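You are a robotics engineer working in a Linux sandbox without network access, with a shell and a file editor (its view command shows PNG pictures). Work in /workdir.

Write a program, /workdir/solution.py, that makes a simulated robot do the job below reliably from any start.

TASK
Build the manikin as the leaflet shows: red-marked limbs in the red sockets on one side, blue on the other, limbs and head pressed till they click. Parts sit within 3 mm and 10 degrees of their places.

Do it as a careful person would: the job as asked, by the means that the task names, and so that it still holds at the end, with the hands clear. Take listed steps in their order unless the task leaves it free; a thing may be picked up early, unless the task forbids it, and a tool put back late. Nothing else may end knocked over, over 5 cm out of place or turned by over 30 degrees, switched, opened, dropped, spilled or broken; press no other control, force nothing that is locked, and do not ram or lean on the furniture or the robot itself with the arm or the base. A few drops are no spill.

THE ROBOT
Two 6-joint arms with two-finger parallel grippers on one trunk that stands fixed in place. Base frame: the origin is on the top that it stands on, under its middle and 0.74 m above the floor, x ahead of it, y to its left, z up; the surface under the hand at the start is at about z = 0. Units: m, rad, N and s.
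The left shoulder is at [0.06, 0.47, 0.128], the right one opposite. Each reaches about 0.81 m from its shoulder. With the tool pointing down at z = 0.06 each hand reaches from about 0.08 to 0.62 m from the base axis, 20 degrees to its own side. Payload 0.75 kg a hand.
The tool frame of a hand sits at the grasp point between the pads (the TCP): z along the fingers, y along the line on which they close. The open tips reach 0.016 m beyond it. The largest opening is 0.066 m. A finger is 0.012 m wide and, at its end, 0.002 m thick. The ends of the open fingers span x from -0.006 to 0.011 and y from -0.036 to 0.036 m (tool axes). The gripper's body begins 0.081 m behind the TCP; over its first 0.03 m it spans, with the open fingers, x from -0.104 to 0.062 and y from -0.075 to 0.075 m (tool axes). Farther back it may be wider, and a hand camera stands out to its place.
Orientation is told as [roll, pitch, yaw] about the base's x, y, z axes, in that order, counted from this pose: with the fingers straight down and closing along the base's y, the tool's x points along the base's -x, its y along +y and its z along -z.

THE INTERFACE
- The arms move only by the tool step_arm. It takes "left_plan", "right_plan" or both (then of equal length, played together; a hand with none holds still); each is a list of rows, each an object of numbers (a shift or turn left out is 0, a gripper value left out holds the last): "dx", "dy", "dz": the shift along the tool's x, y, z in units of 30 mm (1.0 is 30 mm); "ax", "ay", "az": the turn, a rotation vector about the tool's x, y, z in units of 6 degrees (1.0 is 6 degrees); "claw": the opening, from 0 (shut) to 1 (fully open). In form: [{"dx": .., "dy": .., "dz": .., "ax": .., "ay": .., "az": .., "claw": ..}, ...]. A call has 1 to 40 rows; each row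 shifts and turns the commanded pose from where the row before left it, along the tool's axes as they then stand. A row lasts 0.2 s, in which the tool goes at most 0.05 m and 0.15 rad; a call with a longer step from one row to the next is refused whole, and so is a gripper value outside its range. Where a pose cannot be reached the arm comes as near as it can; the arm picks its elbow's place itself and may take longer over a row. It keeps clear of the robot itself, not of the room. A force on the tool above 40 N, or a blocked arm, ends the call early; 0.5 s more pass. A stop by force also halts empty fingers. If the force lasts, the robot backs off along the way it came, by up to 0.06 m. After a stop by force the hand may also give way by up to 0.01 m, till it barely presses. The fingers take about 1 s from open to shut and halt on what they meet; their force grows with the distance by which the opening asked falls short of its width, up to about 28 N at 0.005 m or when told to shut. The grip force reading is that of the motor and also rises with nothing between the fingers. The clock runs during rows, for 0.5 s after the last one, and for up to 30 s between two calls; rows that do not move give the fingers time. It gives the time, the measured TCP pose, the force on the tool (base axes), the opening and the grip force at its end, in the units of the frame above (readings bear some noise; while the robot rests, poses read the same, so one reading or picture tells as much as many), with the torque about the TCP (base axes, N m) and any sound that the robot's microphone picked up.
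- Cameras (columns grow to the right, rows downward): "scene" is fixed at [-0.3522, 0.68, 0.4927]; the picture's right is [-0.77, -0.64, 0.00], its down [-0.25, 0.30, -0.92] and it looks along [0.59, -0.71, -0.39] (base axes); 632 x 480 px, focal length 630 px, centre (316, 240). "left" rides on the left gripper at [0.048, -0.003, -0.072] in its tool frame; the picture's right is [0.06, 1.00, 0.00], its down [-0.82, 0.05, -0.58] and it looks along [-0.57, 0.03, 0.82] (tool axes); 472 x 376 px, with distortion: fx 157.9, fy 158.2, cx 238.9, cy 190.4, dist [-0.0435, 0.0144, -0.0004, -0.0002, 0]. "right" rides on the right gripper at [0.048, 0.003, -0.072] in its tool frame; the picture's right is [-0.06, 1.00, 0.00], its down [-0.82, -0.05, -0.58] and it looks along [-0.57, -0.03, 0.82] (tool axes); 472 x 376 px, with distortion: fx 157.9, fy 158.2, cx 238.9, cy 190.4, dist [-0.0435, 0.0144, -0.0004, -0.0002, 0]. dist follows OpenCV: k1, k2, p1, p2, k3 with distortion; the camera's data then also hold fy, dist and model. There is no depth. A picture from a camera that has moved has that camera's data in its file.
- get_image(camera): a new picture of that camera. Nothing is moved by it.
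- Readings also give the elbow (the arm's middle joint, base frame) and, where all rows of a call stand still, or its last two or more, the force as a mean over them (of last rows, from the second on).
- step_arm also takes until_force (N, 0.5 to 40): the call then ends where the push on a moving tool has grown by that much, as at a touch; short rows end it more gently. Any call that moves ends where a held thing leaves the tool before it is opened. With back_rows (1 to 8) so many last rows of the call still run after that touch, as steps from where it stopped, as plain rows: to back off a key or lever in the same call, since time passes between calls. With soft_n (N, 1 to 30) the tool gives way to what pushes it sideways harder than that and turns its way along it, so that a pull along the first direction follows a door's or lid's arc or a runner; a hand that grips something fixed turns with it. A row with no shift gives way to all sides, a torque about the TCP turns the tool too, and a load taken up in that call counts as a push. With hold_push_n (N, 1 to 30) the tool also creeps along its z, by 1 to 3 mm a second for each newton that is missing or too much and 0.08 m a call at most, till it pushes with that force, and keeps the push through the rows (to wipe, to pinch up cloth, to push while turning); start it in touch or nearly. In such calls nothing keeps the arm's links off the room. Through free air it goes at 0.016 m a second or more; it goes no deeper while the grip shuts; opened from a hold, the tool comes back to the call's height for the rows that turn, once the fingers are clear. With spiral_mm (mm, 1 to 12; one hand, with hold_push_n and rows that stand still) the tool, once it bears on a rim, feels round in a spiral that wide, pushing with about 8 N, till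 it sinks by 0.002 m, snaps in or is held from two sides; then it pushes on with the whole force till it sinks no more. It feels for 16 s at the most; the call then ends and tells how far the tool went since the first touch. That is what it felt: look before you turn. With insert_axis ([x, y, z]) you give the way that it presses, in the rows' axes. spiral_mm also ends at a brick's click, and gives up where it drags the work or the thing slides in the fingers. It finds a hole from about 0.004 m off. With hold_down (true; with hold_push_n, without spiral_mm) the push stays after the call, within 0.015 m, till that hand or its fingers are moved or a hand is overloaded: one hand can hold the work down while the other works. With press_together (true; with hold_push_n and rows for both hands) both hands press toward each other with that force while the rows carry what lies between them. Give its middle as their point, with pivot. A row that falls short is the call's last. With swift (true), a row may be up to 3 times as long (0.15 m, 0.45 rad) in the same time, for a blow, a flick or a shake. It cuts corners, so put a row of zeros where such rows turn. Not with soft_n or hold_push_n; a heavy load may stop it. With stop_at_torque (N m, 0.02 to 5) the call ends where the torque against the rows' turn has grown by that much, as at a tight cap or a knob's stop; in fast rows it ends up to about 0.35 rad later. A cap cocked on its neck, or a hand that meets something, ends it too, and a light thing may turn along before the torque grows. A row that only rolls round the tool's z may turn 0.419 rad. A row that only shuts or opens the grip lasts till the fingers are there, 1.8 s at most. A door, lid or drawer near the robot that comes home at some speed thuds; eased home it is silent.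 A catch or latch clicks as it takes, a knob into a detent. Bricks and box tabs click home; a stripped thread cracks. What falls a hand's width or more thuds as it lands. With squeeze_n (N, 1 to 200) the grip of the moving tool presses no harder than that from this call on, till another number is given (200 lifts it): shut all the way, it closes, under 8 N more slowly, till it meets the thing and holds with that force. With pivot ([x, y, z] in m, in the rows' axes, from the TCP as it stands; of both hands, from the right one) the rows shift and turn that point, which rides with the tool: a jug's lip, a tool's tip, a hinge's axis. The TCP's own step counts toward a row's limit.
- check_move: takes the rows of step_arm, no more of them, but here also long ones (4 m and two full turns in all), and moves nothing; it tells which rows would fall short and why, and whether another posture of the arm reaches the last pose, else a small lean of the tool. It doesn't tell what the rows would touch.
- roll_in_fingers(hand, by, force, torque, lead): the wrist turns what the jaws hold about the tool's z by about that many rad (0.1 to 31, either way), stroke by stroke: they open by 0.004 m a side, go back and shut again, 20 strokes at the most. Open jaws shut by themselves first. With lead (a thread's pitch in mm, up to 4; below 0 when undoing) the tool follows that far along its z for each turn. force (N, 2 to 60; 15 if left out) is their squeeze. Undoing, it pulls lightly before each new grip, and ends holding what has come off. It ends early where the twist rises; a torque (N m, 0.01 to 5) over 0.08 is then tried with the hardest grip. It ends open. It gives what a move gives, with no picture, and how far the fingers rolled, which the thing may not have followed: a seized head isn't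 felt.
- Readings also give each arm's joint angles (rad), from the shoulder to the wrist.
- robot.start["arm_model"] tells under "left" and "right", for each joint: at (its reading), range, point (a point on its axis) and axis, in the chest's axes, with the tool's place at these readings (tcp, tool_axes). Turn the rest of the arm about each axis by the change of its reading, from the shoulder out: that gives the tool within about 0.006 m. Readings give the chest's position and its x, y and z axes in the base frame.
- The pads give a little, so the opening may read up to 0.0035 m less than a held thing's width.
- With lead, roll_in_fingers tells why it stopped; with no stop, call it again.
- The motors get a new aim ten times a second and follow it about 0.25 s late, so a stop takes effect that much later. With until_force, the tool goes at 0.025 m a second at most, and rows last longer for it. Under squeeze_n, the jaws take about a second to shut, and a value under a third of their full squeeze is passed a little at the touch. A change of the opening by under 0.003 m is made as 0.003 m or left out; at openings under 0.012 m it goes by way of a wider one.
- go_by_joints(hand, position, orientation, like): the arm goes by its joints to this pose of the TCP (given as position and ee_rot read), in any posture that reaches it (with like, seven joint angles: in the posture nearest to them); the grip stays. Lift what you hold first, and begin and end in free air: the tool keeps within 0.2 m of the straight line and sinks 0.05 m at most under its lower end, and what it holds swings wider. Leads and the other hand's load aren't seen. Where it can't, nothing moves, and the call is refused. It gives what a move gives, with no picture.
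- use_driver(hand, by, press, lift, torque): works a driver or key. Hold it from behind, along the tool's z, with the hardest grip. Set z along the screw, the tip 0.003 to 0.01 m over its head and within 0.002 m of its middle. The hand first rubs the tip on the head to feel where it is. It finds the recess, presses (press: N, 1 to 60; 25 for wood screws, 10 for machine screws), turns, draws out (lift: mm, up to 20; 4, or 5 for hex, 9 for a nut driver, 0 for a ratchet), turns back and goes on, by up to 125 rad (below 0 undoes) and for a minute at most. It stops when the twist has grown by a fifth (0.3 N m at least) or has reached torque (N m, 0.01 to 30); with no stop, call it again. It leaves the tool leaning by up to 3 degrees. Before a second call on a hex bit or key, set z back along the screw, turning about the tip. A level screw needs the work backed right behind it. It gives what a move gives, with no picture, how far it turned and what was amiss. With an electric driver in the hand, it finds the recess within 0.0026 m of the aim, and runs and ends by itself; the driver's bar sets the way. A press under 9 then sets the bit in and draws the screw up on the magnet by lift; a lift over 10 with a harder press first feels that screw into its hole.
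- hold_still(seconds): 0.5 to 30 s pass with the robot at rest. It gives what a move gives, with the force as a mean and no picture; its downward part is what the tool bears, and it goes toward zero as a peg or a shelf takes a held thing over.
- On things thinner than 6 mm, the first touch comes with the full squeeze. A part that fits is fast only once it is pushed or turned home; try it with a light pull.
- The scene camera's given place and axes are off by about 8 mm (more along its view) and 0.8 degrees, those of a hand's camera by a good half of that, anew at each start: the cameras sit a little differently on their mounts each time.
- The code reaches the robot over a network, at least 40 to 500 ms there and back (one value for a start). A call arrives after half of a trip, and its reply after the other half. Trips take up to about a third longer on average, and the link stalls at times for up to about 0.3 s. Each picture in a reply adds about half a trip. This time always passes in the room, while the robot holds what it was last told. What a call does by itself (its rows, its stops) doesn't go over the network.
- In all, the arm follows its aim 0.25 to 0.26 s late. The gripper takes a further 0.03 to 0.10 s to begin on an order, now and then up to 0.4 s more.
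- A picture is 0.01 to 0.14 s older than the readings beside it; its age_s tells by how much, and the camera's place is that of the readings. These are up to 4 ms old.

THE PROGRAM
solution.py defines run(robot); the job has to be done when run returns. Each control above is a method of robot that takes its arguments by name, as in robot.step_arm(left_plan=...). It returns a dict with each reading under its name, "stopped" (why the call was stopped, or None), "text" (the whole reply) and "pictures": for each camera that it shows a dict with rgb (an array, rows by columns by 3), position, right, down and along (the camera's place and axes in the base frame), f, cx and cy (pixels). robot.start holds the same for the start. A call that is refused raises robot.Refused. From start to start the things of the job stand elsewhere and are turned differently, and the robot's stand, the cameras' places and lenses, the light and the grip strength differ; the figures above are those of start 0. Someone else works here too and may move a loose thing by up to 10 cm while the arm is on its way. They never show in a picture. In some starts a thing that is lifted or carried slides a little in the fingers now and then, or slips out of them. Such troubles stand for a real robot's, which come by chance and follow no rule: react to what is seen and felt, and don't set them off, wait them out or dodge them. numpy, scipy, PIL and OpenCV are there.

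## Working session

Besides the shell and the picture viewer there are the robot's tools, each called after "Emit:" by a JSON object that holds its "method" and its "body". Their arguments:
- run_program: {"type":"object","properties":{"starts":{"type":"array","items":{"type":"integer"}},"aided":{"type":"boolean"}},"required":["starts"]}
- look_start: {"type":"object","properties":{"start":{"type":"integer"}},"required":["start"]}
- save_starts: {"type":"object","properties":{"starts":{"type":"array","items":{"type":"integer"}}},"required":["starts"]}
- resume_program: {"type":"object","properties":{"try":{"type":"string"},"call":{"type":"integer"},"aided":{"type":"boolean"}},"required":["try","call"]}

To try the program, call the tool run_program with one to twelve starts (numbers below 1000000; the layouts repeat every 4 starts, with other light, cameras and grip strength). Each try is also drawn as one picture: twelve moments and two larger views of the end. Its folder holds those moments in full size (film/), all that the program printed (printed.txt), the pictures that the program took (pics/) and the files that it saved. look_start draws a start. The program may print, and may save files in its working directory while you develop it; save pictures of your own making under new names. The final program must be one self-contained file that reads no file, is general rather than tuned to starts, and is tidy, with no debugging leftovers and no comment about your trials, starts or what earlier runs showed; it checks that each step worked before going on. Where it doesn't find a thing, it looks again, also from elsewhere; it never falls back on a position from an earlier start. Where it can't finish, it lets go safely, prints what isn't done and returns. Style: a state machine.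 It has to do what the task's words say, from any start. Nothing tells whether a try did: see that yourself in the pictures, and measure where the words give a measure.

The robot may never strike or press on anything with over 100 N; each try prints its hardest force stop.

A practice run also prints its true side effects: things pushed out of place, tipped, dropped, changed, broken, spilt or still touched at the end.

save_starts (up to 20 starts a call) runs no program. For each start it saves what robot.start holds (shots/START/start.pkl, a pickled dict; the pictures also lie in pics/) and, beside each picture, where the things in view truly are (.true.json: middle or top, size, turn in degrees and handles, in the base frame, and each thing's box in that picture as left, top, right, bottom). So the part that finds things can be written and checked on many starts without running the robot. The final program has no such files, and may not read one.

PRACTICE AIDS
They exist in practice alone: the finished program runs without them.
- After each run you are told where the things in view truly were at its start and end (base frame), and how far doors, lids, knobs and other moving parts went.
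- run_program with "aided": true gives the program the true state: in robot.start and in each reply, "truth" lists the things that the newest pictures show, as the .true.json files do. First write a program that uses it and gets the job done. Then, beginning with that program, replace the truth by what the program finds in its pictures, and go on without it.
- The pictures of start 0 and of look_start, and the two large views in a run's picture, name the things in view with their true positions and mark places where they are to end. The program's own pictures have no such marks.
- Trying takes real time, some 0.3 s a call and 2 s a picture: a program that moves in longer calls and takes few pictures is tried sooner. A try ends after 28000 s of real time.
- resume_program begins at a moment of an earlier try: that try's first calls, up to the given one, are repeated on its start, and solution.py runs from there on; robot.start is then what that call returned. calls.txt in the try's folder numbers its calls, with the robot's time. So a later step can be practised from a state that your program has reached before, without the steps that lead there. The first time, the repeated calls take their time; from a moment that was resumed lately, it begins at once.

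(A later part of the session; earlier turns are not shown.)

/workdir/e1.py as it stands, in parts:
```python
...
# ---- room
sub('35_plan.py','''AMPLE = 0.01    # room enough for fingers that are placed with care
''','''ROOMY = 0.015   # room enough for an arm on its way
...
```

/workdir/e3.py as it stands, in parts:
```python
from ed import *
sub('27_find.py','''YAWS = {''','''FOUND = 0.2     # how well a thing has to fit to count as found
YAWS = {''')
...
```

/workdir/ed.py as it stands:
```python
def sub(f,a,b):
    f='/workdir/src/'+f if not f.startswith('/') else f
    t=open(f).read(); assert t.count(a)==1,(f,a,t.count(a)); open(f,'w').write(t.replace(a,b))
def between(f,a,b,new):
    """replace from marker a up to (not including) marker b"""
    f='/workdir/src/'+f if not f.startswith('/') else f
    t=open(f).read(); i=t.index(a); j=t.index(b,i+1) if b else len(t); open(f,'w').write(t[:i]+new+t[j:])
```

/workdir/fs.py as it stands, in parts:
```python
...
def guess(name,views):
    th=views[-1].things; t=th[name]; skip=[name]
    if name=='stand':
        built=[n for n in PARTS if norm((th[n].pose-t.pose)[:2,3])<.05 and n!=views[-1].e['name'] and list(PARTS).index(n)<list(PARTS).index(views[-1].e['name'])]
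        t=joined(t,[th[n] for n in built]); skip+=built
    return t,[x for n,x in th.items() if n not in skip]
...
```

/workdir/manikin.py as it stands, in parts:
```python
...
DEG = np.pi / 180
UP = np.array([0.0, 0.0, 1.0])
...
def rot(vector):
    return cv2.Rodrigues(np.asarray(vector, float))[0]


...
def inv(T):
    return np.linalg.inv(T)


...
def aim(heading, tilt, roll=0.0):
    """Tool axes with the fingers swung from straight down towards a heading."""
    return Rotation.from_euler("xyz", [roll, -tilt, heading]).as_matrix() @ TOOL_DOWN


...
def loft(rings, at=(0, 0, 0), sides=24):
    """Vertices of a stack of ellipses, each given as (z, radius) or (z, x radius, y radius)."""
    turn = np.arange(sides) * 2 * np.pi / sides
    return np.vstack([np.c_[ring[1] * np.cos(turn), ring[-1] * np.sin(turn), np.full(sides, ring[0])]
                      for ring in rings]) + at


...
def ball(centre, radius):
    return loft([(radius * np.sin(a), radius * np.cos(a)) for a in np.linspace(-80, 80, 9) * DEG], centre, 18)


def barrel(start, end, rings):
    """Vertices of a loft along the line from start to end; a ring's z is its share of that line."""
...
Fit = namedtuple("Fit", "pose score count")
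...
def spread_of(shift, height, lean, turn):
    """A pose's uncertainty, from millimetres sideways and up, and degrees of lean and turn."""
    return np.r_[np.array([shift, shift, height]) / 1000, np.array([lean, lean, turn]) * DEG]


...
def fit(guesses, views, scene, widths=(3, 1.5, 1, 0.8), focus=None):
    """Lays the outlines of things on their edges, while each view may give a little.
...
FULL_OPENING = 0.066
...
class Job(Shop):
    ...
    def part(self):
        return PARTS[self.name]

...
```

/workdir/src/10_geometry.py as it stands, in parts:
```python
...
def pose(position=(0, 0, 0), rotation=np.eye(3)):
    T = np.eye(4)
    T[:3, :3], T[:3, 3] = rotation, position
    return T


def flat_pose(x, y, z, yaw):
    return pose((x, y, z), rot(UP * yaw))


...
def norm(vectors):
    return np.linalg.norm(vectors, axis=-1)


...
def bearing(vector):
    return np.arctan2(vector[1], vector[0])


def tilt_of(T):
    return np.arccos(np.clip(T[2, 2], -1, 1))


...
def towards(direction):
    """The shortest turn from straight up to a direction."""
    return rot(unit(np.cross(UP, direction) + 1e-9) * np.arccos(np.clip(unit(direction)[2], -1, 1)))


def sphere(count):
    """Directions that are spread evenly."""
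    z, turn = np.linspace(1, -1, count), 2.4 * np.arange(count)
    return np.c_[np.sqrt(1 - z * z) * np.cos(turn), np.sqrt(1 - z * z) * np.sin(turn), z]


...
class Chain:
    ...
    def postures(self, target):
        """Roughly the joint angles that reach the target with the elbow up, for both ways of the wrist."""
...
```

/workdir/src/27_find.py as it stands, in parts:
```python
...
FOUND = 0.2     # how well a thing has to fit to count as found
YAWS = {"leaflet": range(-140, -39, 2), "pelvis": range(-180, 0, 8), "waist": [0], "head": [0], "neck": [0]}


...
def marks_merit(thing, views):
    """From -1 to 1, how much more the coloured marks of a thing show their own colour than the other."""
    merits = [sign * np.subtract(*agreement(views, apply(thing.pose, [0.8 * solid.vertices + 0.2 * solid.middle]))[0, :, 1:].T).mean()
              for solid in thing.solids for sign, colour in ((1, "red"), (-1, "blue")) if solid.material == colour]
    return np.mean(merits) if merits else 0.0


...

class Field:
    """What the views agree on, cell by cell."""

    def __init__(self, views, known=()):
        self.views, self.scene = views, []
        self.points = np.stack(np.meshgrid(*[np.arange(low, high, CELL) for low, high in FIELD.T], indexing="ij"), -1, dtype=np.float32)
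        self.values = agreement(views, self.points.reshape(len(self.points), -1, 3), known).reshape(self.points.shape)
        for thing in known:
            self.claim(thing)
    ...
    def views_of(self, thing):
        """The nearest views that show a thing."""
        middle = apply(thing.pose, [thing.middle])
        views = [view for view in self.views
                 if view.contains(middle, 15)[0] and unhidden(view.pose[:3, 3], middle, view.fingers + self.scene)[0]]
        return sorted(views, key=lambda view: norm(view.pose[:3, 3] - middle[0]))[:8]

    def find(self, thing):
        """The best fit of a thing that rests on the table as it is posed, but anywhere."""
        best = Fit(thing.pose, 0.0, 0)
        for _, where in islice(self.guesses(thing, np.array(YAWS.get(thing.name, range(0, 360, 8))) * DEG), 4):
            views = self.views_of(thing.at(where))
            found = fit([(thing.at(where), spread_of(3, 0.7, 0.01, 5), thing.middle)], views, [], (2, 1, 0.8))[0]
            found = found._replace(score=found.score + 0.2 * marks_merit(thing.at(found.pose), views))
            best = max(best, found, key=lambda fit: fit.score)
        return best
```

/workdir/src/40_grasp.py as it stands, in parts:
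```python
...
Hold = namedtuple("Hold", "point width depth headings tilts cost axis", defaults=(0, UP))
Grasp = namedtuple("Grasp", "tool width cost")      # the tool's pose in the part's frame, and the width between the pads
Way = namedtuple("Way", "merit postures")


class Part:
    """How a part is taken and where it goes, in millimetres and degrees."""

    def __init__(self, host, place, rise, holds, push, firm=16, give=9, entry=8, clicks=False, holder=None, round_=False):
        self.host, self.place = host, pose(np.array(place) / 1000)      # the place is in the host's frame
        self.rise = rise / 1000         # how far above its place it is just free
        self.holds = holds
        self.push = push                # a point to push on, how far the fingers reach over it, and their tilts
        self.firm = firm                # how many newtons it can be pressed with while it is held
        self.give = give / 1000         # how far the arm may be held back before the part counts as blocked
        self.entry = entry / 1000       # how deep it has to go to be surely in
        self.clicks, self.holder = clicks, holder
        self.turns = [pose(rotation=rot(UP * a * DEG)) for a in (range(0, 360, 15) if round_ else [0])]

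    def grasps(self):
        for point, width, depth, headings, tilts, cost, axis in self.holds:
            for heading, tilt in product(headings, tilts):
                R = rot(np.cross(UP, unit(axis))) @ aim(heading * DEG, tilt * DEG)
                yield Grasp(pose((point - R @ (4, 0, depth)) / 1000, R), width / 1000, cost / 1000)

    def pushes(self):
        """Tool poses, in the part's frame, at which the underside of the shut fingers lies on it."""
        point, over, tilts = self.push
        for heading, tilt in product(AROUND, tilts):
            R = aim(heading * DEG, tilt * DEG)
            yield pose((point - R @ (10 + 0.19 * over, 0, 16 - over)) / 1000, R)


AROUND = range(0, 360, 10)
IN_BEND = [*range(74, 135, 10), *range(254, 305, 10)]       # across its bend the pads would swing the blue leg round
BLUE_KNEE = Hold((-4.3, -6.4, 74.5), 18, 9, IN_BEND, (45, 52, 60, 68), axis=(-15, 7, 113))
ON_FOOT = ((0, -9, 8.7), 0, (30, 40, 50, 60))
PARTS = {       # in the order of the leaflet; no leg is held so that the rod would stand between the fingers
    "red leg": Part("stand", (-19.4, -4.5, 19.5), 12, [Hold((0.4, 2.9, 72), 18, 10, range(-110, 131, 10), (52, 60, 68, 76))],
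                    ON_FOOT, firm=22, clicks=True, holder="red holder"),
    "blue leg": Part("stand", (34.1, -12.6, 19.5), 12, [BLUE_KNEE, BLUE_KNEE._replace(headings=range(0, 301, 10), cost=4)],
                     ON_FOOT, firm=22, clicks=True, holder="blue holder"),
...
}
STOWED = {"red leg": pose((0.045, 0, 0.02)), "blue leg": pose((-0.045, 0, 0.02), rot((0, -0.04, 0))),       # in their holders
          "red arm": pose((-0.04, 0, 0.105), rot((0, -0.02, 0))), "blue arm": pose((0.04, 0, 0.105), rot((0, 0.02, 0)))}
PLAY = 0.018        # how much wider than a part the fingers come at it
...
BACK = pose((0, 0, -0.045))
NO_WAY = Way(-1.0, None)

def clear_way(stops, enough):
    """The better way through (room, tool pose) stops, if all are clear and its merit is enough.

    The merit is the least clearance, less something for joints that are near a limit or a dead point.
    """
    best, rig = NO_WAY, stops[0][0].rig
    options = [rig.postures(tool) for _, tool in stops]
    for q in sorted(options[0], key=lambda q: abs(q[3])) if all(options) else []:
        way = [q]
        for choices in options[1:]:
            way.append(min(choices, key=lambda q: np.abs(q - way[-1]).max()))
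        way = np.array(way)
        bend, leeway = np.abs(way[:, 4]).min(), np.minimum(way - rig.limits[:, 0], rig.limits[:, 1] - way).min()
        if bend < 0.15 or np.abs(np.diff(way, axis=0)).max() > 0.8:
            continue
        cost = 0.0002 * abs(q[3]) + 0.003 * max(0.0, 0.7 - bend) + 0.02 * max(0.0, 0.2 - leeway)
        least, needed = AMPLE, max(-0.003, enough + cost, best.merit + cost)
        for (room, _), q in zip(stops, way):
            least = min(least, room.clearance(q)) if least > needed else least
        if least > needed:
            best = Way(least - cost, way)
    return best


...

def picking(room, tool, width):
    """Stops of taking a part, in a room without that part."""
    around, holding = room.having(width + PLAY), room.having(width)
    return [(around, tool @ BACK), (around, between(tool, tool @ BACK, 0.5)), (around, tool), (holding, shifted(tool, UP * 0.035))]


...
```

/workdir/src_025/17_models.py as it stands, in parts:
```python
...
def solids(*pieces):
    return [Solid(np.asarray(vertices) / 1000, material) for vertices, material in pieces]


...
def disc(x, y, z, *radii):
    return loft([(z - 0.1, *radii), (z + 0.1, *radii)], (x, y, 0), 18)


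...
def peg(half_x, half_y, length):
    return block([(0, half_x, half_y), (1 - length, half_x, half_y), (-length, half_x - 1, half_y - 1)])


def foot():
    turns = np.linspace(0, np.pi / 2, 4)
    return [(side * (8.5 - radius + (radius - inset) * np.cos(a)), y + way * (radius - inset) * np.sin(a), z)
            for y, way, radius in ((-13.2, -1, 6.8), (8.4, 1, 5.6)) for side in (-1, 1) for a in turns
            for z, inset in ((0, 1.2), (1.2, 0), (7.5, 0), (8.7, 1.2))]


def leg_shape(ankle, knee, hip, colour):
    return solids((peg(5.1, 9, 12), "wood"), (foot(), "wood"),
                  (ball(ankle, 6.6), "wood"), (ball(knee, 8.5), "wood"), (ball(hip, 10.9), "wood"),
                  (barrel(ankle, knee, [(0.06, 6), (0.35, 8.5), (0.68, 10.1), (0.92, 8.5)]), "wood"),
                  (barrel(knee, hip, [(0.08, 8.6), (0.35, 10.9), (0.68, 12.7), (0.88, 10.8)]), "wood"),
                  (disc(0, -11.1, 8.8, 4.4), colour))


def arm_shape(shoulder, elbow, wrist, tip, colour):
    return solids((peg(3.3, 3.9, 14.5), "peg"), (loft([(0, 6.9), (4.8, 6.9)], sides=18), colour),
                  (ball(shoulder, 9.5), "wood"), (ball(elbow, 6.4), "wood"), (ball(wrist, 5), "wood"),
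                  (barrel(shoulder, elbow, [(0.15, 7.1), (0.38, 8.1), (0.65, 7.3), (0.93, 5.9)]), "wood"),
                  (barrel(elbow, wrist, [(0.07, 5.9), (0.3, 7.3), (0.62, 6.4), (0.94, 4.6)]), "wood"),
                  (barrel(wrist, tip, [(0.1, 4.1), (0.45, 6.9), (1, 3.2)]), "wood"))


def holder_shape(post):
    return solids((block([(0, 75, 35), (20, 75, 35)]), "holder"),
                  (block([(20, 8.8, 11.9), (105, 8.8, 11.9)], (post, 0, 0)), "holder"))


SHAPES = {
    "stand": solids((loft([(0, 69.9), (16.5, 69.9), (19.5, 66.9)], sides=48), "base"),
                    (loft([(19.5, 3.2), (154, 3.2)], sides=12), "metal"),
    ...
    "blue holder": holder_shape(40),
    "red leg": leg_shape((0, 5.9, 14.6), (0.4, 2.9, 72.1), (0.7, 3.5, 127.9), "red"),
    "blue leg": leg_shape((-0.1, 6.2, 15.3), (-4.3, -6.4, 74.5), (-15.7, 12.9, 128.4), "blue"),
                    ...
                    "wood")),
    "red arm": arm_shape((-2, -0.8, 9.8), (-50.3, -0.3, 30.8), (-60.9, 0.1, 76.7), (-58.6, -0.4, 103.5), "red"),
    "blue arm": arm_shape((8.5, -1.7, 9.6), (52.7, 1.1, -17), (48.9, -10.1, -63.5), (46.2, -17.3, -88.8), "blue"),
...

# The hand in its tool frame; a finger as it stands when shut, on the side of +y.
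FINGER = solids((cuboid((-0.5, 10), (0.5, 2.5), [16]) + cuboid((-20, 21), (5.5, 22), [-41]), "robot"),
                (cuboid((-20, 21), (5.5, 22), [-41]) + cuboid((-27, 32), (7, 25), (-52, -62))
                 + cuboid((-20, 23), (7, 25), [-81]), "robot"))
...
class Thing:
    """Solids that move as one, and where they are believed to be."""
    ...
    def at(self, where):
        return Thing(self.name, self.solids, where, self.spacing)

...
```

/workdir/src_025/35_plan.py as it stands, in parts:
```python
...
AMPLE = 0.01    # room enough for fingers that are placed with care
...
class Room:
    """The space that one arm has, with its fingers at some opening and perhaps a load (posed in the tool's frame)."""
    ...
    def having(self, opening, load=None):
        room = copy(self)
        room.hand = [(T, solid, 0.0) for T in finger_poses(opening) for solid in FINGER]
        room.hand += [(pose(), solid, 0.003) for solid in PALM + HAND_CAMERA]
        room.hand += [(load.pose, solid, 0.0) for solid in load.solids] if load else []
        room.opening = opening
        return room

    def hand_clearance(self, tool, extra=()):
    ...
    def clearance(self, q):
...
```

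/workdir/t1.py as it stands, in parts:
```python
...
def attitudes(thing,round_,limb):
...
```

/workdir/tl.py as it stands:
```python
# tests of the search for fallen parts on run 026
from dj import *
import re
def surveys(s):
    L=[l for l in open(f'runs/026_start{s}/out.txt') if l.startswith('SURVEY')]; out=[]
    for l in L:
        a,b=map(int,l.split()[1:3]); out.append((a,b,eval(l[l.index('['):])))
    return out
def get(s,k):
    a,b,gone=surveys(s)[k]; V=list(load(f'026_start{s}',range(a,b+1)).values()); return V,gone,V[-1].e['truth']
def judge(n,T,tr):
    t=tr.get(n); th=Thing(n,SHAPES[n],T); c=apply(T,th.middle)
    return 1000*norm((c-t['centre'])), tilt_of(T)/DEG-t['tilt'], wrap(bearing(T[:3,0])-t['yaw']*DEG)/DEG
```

```bash
cd /workdir && export OMP_NUM_THREADS=1
python - <<'E'
from ed import *
# ---- models
between('17_models.py','def leg_shape(','def holder_shape','''def leg_shape(ankle, knee, hip, colour):
    return solids((peg(5.1, 9, 12), "wood"), (foot(), "wood"),
                  (ball(ankle, 6.6), "wood"), (ball(knee, 8.5), "wood"), (ball(hip, 10.9), "wood"),
                  (barrel(ankle, knee, [(0.06, 6), (0.35, 8.5), (0.68, 10.1), (0.92, 8.5)]), "wood"),
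                  (barrel(knee, hip, [(0.08, 8.6), (0.35, 10.9), (0.68, 12.7), (0.88, 10.8)]), "wood"),
                  (disc(0, -11.1, 8.8, 4.4), colour))


def arm_shape(shoulder, elbow, wrist, tip, colour):
    return solids((peg(3.3, 3.9, 14.5), "peg"), (loft([(0, 6.9), (4.8, 6.9)], sides=18), colour),
                  (ball(shoulder, 9.5), "wood"), (ball(elbow, 6.4), "wood"), (ball(wrist, 5), "wood"),
                  (barrel(shoulder, elbow, [(0.15, 7.1), (0.38, 8.1), (0.65, 7.3), (0.93, 5.9)]), "wood"),
                  (barrel(elbow, wrist, [(0.07, 5.9), (0.3, 7.3), (0.62, 6.4), (0.94, 4.6)]), "wood"),
                  (barrel(wrist, tip, [(0.1, 4.1), (0.45, 6.9), (1, 3.2)]), "wood"))


''')
sub('17_models.py','''SHAPES = {
''','''JOINTS = {"red leg": np.array([(0, 5.9, 14.6), (0.4, 2.9, 72.1), (0.7, 3.5, 127.9)]),
          "blue leg": np.array([(-0.1, 6.2, 15.3), (-4.3, -6.4, 74.5), (-15.7, 12.9, 128.4)]),
          "red arm": np.array([(-2, -0.8, 9.8), (-50.3, -0.3, 30.8), (-60.9, 0.1, 76.7), (-58.6, -0.4, 103.5)]),
          "blue arm": np.array([(8.5, -1.7, 9.6), (52.7, 1.1, -17), (48.9, -10.1, -63.5), (46.2, -17.3, -88.8)])}
SHAPES = {
''')
between('17_models.py','    "red leg": leg_shape(','    "pelvis"','''    "red leg": leg_shape(*JOINTS["red leg"], "red"),
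    "blue leg": leg_shape(*JOINTS["blue leg"], "blue"),
''')
between('17_models.py','    "red arm": arm_shape(','}\n\n# The hand','''    "red arm": arm_shape(*JOINTS["red arm"], "red"),
    "blue arm": arm_shape(*JOINTS["blue arm"], "blue"),
''')
# ---- find
sub('27_find.py','''class Field:''','''def attitudes(thing):
    """Poses in which a fallen part may lie on the table; a limb may also lie on something low, or lean on it."""
    centre = np.average([solid.middle for solid in thing.solids], 0, [solid.volume for solid in thing.solids])
    fine, coarse = sphere(2000), sphere(200)
    if thing.name in ROUND:
        fine = np.c_[norm(fine[:, :2]), np.zeros(len(fine)), fine[:, 2]][:1200 if thing.name in REVERSIBLE else None]
    heights, rough = (((centre - thing.corners) @ ups.T).max(0) for ups in (fine, coarse))
    rests = [(up, 0) for up, height in zip(fine, heights) if height <= heights[fine @ up > 0.94].min()]
    if thing.name in JOINTS:
        rests += [(up, 0.02) for up, _ in rests] + [(up, 0) for up in coarse[rough < heights.min() + 0.02]]
    return [pose(UP * (z - (thing.corners @ up).min()), towards(up).T) for up, z in rests]


class Field:''')
sub('27_find.py','''YAWS = {"leaflet": range(-140, -39, 2), "pelvis": range(-180, 0, 8), "waist": [0], "head": [0], "neck": [0]}
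''','''ROUND, REVERSIBLE = ("waist", "neck", "head"), ("waist", "neck")
ANY_YAW = np.arange(0, 360, 8)
YAWS = {"leaflet": np.arange(-140, -39, 2), "pelvis": np.arange(-180, 0, 8), **dict.fromkeys(ROUND, np.zeros(1))}
''')
between('27_find.py','    def find(self, thing):',None,'''    def best_fit(self, thing, poses, spread):
        best = Fit(thing.pose, 0.0, 0)
        for where in poses:
            views = self.views_of(thing.at(where))
            found = fit([(thing.at(where), spread, thing.middle)], views, self.scene, (2, 1, 0.8))[0]
            found = found._replace(score=found.score + 0.2 * marks_merit(thing.at(found.pose), views))
            best = max(best, found, key=lambda fit: fit.score)
        return best

    def find(self, thing):
        """The best fit of a thing that stands upright, anywhere on the table."""
        guesses = islice(self.guesses(thing, YAWS.get(thing.name, ANY_YAW) * DEG), 4)
        return self.best_fit(thing, [where for _, where in guesses], spread_of(3, 0.7, 0.01, 5))

    def find_fallen(self, thing, seats):
        """The best fit of a part that may lie anyhow, or have dropped into one of its seats."""
        guesses = [guess for T in attitudes(thing) for guess in islice(self.guesses(thing.at(T), ANY_YAW * DEG), 3)]
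        poses = [where for _, where in sorted(guesses, key=lambda guess: guess[0])[:24]]
        leans = [pose(), *(pose(rotation=rot(axis)) for axis in loft([(0, 0.2)], sides=6))]
        best = self.best_fit(thing, poses + [seat @ lean for seat, lean in product(seats, leans)], spread_of(3, 3, 5, 5))
        middle = pose(thing.middle)
        rolls = [best.pose @ middle @ flat_pose(0, 0, 0, roll) @ inv(middle) for roll in np.arange(0, 360, 30) * DEG]
        return self.best_fit(thing, rolls, spread_of(2, 2, 5, 5))
''')
sub('35_plan.py','''        room = copy(self)
''','''        room, opening = copy(self), min(opening, FULL_OPENING)
''')
# ---- grasps
between('40_grasp.py','Grasp = namedtuple','STOWED = ','''Grasp = namedtuple("Grasp", "tool width cost")      # the tool's pose in the part's frame, and the width between the pads
Way = namedtuple("Way", "merit postures")


class Part:
    """How a part is taken and where it goes, in millimetres and degrees."""

    def __init__(self, name, host, place, rise, holds, spares, push, firm=16, give=9, entry=8, clicks=False, holder=None):
        self.name = name
        self.host, self.place = host, pose(np.array(place) / 1000)      # the place is in the host's frame
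        self.rise = rise / 1000         # how far above its place it is just free
        self.holds = holds              # by these it is put in its place
        self.spares = spares            # by these it is only picked up or passed on
        self.push = push                # a point to push on, how far the fingers reach over it, and their tilts
        self.firm = firm                # how many newtons it can be pressed with while it is held
        self.give = give / 1000         # how far the arm may be held back before the part counts as blocked
        self.entry = entry / 1000       # how deep it has to go to be surely in
        self.clicks, self.holder = clicks, holder
        self.turns = [flat_pose(0, 0, 0, a * DEG) for a in (range(0, 360, 15) if name in ROUND else [0])]

    @lru_cache
    def grasps(self, spare):
        """The grasps at which only the pads touch the part."""
        room, grasps = Room(None, [Thing(self.name, SHAPES[self.name], pose(UP))]), []
        for point, width, depth, headings, tilts, cost, axis in self.spares if spare else self.holds:
            holding, around = room.having(width / 1000 + 0.003), room.having(width / 1000 + PLAY)
            for heading, tilt in product(headings, tilts):
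                R = towards(axis) @ aim(heading * DEG, tilt * DEG)
                tool = pose((point - R @ (4, 0, depth)) / 1000, R)
                raised = pose(UP) @ tool
                if min(holding.hand_clearance(raised), around.hand_clearance(raised @ BACK) - 0.003) > 0:
                    grasps.append(Grasp(tool, width / 1000, cost / 1000))
        return grasps

    def pushes(self):
        """Tool poses, in the part's frame, at which the underside of the shut fingers lies on it."""
        point, over, tilts = self.push
        for heading, tilt in product(AROUND, tilts):
            R = aim(heading * DEG, tilt * DEG)
            yield pose((point - R @ (10 + 0.19 * over, 0, 16 - over)) / 1000, R)


def limb_holds(name, *segments):
    """Holds all round a limb's segments, each given by the share of its length at which it is held and its width there."""
    joints = JOINTS[name]
    return [Hold(a + share * (b - a), width, 11, AROUND, (-115, -90, -65, 65, 90, 115), axis=b - a)
            for a, b, (share, width) in zip(joints, joints[1:], segments)]


def body_holds(hold, height=None):
    """A hold from all sides in its plane, and one by the top and the bottom."""
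    tilts = range(-180, 180, 15)
    holds = [hold._replace(tilts=tilts)]
    return holds + [Hold((0, 0, height / 2), height, 8, (90, 270), tilts, axis=(1, 0, 0))] if height else holds


AROUND = range(0, 360, 10)
LEG_SEGMENTS, ARM_SEGMENTS = ((0.55, 20), (0.68, 25)), ((0.55, 16), (0.4, 15), (0.45, 14))
# No leg is held with the rod between the fingers; across its bend the pads would swing the blue leg round.
RED_KNEE = Hold(JOINTS["red leg"][1], 18, 10, range(-110, 131, 10), (52, 60, 68, 76))
BLUE_KNEE = Hold(JOINTS["blue leg"][1], 18, 9, [*range(74, 135, 10), *range(254, 305, 10)], (45, 52, 60, 68), axis=(-15, 7, 113))
PELVIS = Hold((0, 0, 15), 39, 7, (0, 180), range(42, 62, 3))
WAIST = Hold((0, 0, 11), 34, 9, [0], (35, 42, 50))
CHEST = Hold((0, 0, 38), 42, 6, (0, 180), range(15, 65, 2))
NECK = Hold((0, 0, 10), 20, 10, [0], (20, 28, 36))
HEAD = Hold((0, 0, 23), 33, 7, [0], (20, 30, 40, 50))
LEVEL = dict(tilts=(60, 70, 80), cost=5)
ON_FOOT = ((0, -9, 8.7), 0, (30, 40, 50, 60))
PARTS = {part.name: part for part in (      # in the order of the leaflet
    Part("red leg", "stand", (-19.4, -4.5, 19.5), 12, [RED_KNEE], limb_holds("red leg", *LEG_SEGMENTS),
         ON_FOOT, firm=22, clicks=True, holder="red holder"),
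    Part("blue leg", "stand", (34.1, -12.6, 19.5), 12, [BLUE_KNEE, BLUE_KNEE._replace(headings=range(0, 301, 10), cost=4)],
         limb_holds("blue leg", *LEG_SEGMENTS), ON_FOOT, firm=22, clicks=True, holder="blue holder"),
    Part("pelvis", "stand", (0, 0, 160.5), 136.5, [PELVIS], body_holds(PELVIS, 32), ((14, 0, 32), 0, (40, 60))),
    Part("waist", "stand", (0, 0, 193), 104, [WAIST, WAIST._replace(**LEVEL)], body_holds(WAIST, 18), ((11, 0, 18), 0, (40, 60))),
    Part("chest", "stand", (0, 0, 211), 86, [CHEST], body_holds(CHEST, 58), ((11, 0, 57), 0, (40, 60))),
    Part("neck", "stand", (0, 0, 269), 28, [NECK, NECK._replace(**LEVEL)], body_holds(NECK, 15), ((8, 0, 15), 0, (40, 60))),
    Part("head", "stand", (0, 0, 284), 13, [HEAD, HEAD._replace(**LEVEL)], body_holds(HEAD),
         ((0, 0, 40), 12, [79]), firm=4, entry=3.5, clicks=True),
    Part("blue arm", "chest", (33.1, 0, 43), 14.5, [Hold((8.5, -1.7, 11), 19, 9, range(160, 201, 5), range(20, 71, 10))],
         limb_holds("blue arm", *ARM_SEGMENTS), ((8.5, -1.7, 19.1), 7, [79]), firm=10, give=6, clicks=True, holder="blue holder"),
    Part("red arm", "chest", (-33.1, 0, 43), 14.5, [Hold((-2, -0.8, 11), 19, 9, range(-15, 16, 5), range(70, 101, 5))],
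         limb_holds("red arm", *ARM_SEGMENTS), ((-2, -0.8, 19.3), 7, [79]), give=6, clicks=True, holder="red holder"))}
''')
between('40_grasp.py','def clear_way(','def picking','''def clear_way(stops, enough=-1.0, tightest=0.0):
    """The better way through (room, tool pose) stops, if none is too tight and its merit is enough.

    The merit is the least clearance, less something for joints that are near a limit or a dead point.
    """
    best, rig, options = NO_WAY, stops[0][0].rig, []
    for _, tool in stops:
        options.append(rig.postures(tool))
        if not options[-1]:
            return NO_WAY
    for q in sorted(options[0], key=lambda q: abs(q[3])):
        way = [q]
        for choices in options[1:]:
            way.append(min(choices, key=lambda q: np.abs(q - way[-1]).max()))
        way = np.array(way)
        bend, leeway = np.abs(way[:, 4]).min(), np.minimum(way - rig.limits[:, 0], rig.limits[:, 1] - way).min()
        if bend < 0.15 or np.abs(np.diff(way, axis=0)).max() > 0.8:
            continue
        cost = 0.0002 * abs(q[3]) + np.maximum((0.7 - bend, 0.2 - leeway, 1 - way[:, 2].min()), 0) @ (0.003, 0.02, 0.008)
        least, needed = AMPLE, max(tightest, enough + cost, best.merit + cost)
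        for (room, _), q in zip(stops, way):
            least = min(least, room.clearance(q)) if least > needed else least
        if least > needed:
            best = Way(least - cost, way)
    return best


def best_way(options, enough=-1.0, tightest=0.0):
    """Of several (label, stops), the label and the way with the most merit."""
    best = None, NO_WAY
    for label, stops in options:
        way = clear_way(stops, max(enough, best[1].merit), tightest)
        best = (label, way) if way.merit > best[1].merit else best
    return best


''')
E
python build.py && cat > t2.py <<'E'
from dj import *
for n,p in PARTS.items():
    t=time.time(); tot=[sum(len(h.headings)*len(h.tilts) for h in H) for H in (p.holds,p.spares)]
    print(n,len(p.grasps(False)),tot[0],len(p.grasps(True)),tot[1],'%.1f'%(time.time()-t),len(attitudes(Thing(n,SHAPES[n]))),[round(tilt_of(T)/DEG) for T in attitudes(Thing(n,SHAPES[n]))][:8])
    if len(p.grasps(False))<tot[0]:
        d={}
        for g in p.grasps(False): G=g.tool; d.setdefault(round(np.arccos(-G[2,2])/DEG),[]).append(round(bearing(-G[:3,0]+G[:3,2])/DEG))
        print('   ',str(d)[:500])
E
python t2.py
```

```text
red leg 100 100 432 432 0.4 78 [88, 88, 89, 89, 89, 89, 90, 96]
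blue leg 111 176 432 432 0.4 61 [81, 95, 81, 95, 72, 75, 76, 78]
    {44: [74, 134, 140, 150], 51: [75, -76, -70], 59: [76, -61], 67: [77, -57, -62], 43: [84, 80], 50: [85, 81, -80], 58: [86, -77, -67, 82, -71], 66: [87, -68, 83, -72], 41: [94, 100], 48: [95, 101], 56: [96, -87, 41, -91], 64: [97, -88, 42, -92], 40: [104], 47: [104], 55: [105, 51, 102], 63: [106, -98, 103], 39: [114, 110], 46: [114, 110], 54: [115, 111], 62: [116, 52, 112], 38: [124, 120, 130], 45: [124, 70, 120, 130], 53: [125, 61, 121, 131], 61: [125, 62, 122, -172], 37: [134, 140, 150], 52: [1
pelvis 14 14 96 96 0.1 4 [0, 107, 108, 109]
waist 6 6 72 72 0.0 2 [0, 99]
chest 50 50 96 96 0.1 4 [0, 76, 77, 109]
neck 6 6 72 72 0.0 2 [0, 89]
head 7 7 24 24 0.0 2 [0, 86]
blue arm 54 54 581 648 0.4 81 [78, 103, 78, 103, 56, 58, 60, 61]
red arm 33 49 611 648 0.4 72 [86, 86, 86, 86, 30, 38, 42, 45]
    {100: [-15, -10, -5, 0, 5, 10], 70: [-10, -5, 0, 5], 75: [-10, -5, 0, 5], 80: [-10, -5, 0, 5], 85: [-10, -5, 0, 5, 10], 90: [-10, -5, 0, 5, 10], 95: [-10, -5, 0, 5, 10]}
```

```bash
cd /workdir && ls && wc -l src/*.py
```

```text
__pycache__
az.py
az2.py
az3.py
ba.py
build.py
cal2.pkl
cal6.pkl
ck.py
col.py
cw.pkl
cw.py
design.py
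dev.py
dj.py
dropx.py
dv.py
e1.py
e2.py
e3.py
ed.py
ex.py
ex1.py
ex2.pkl
ex2.py
ex3.py
ex3l.pkl
ex3r.pkl
ex4.pkl
ex4.py
fake.py
fitm.py
fitshape.py
fr.py
fr2.py
fs.py
fs2.py
gm.py
gp.py
gs.py
hm.py
hp.py
hp2.py
hz.py
idf.py
ins.py
jz.py
jz2.py
kin.py
lf.py
manikin.py
mem.py
mod.py
ov.py
pics
pr.py
probe.pkl
runs
sag.py
shape.pkl
shape2.pkl
shots
shp.py
solution.py
src
src_020
src_022
src_025
start0
stub.py
sv.py
t1.py
t2.py
tcal.py
tf.py
tl.py
ts.py
v
vo.py
  176 src/10_geometry.py
   84 src/15_shapes.py
  138 src/17_models.py
  246 src/20_camera.py
  176 src/25_fit.py
  157 src/27_find.py
  149 src/30_arm.py
  121 src/35_plan.py
  145 src/40_grasp.py
   47 src/45_look.py
  185 src/50_shop.py
  304 src/70_job.py
 1928 total
```

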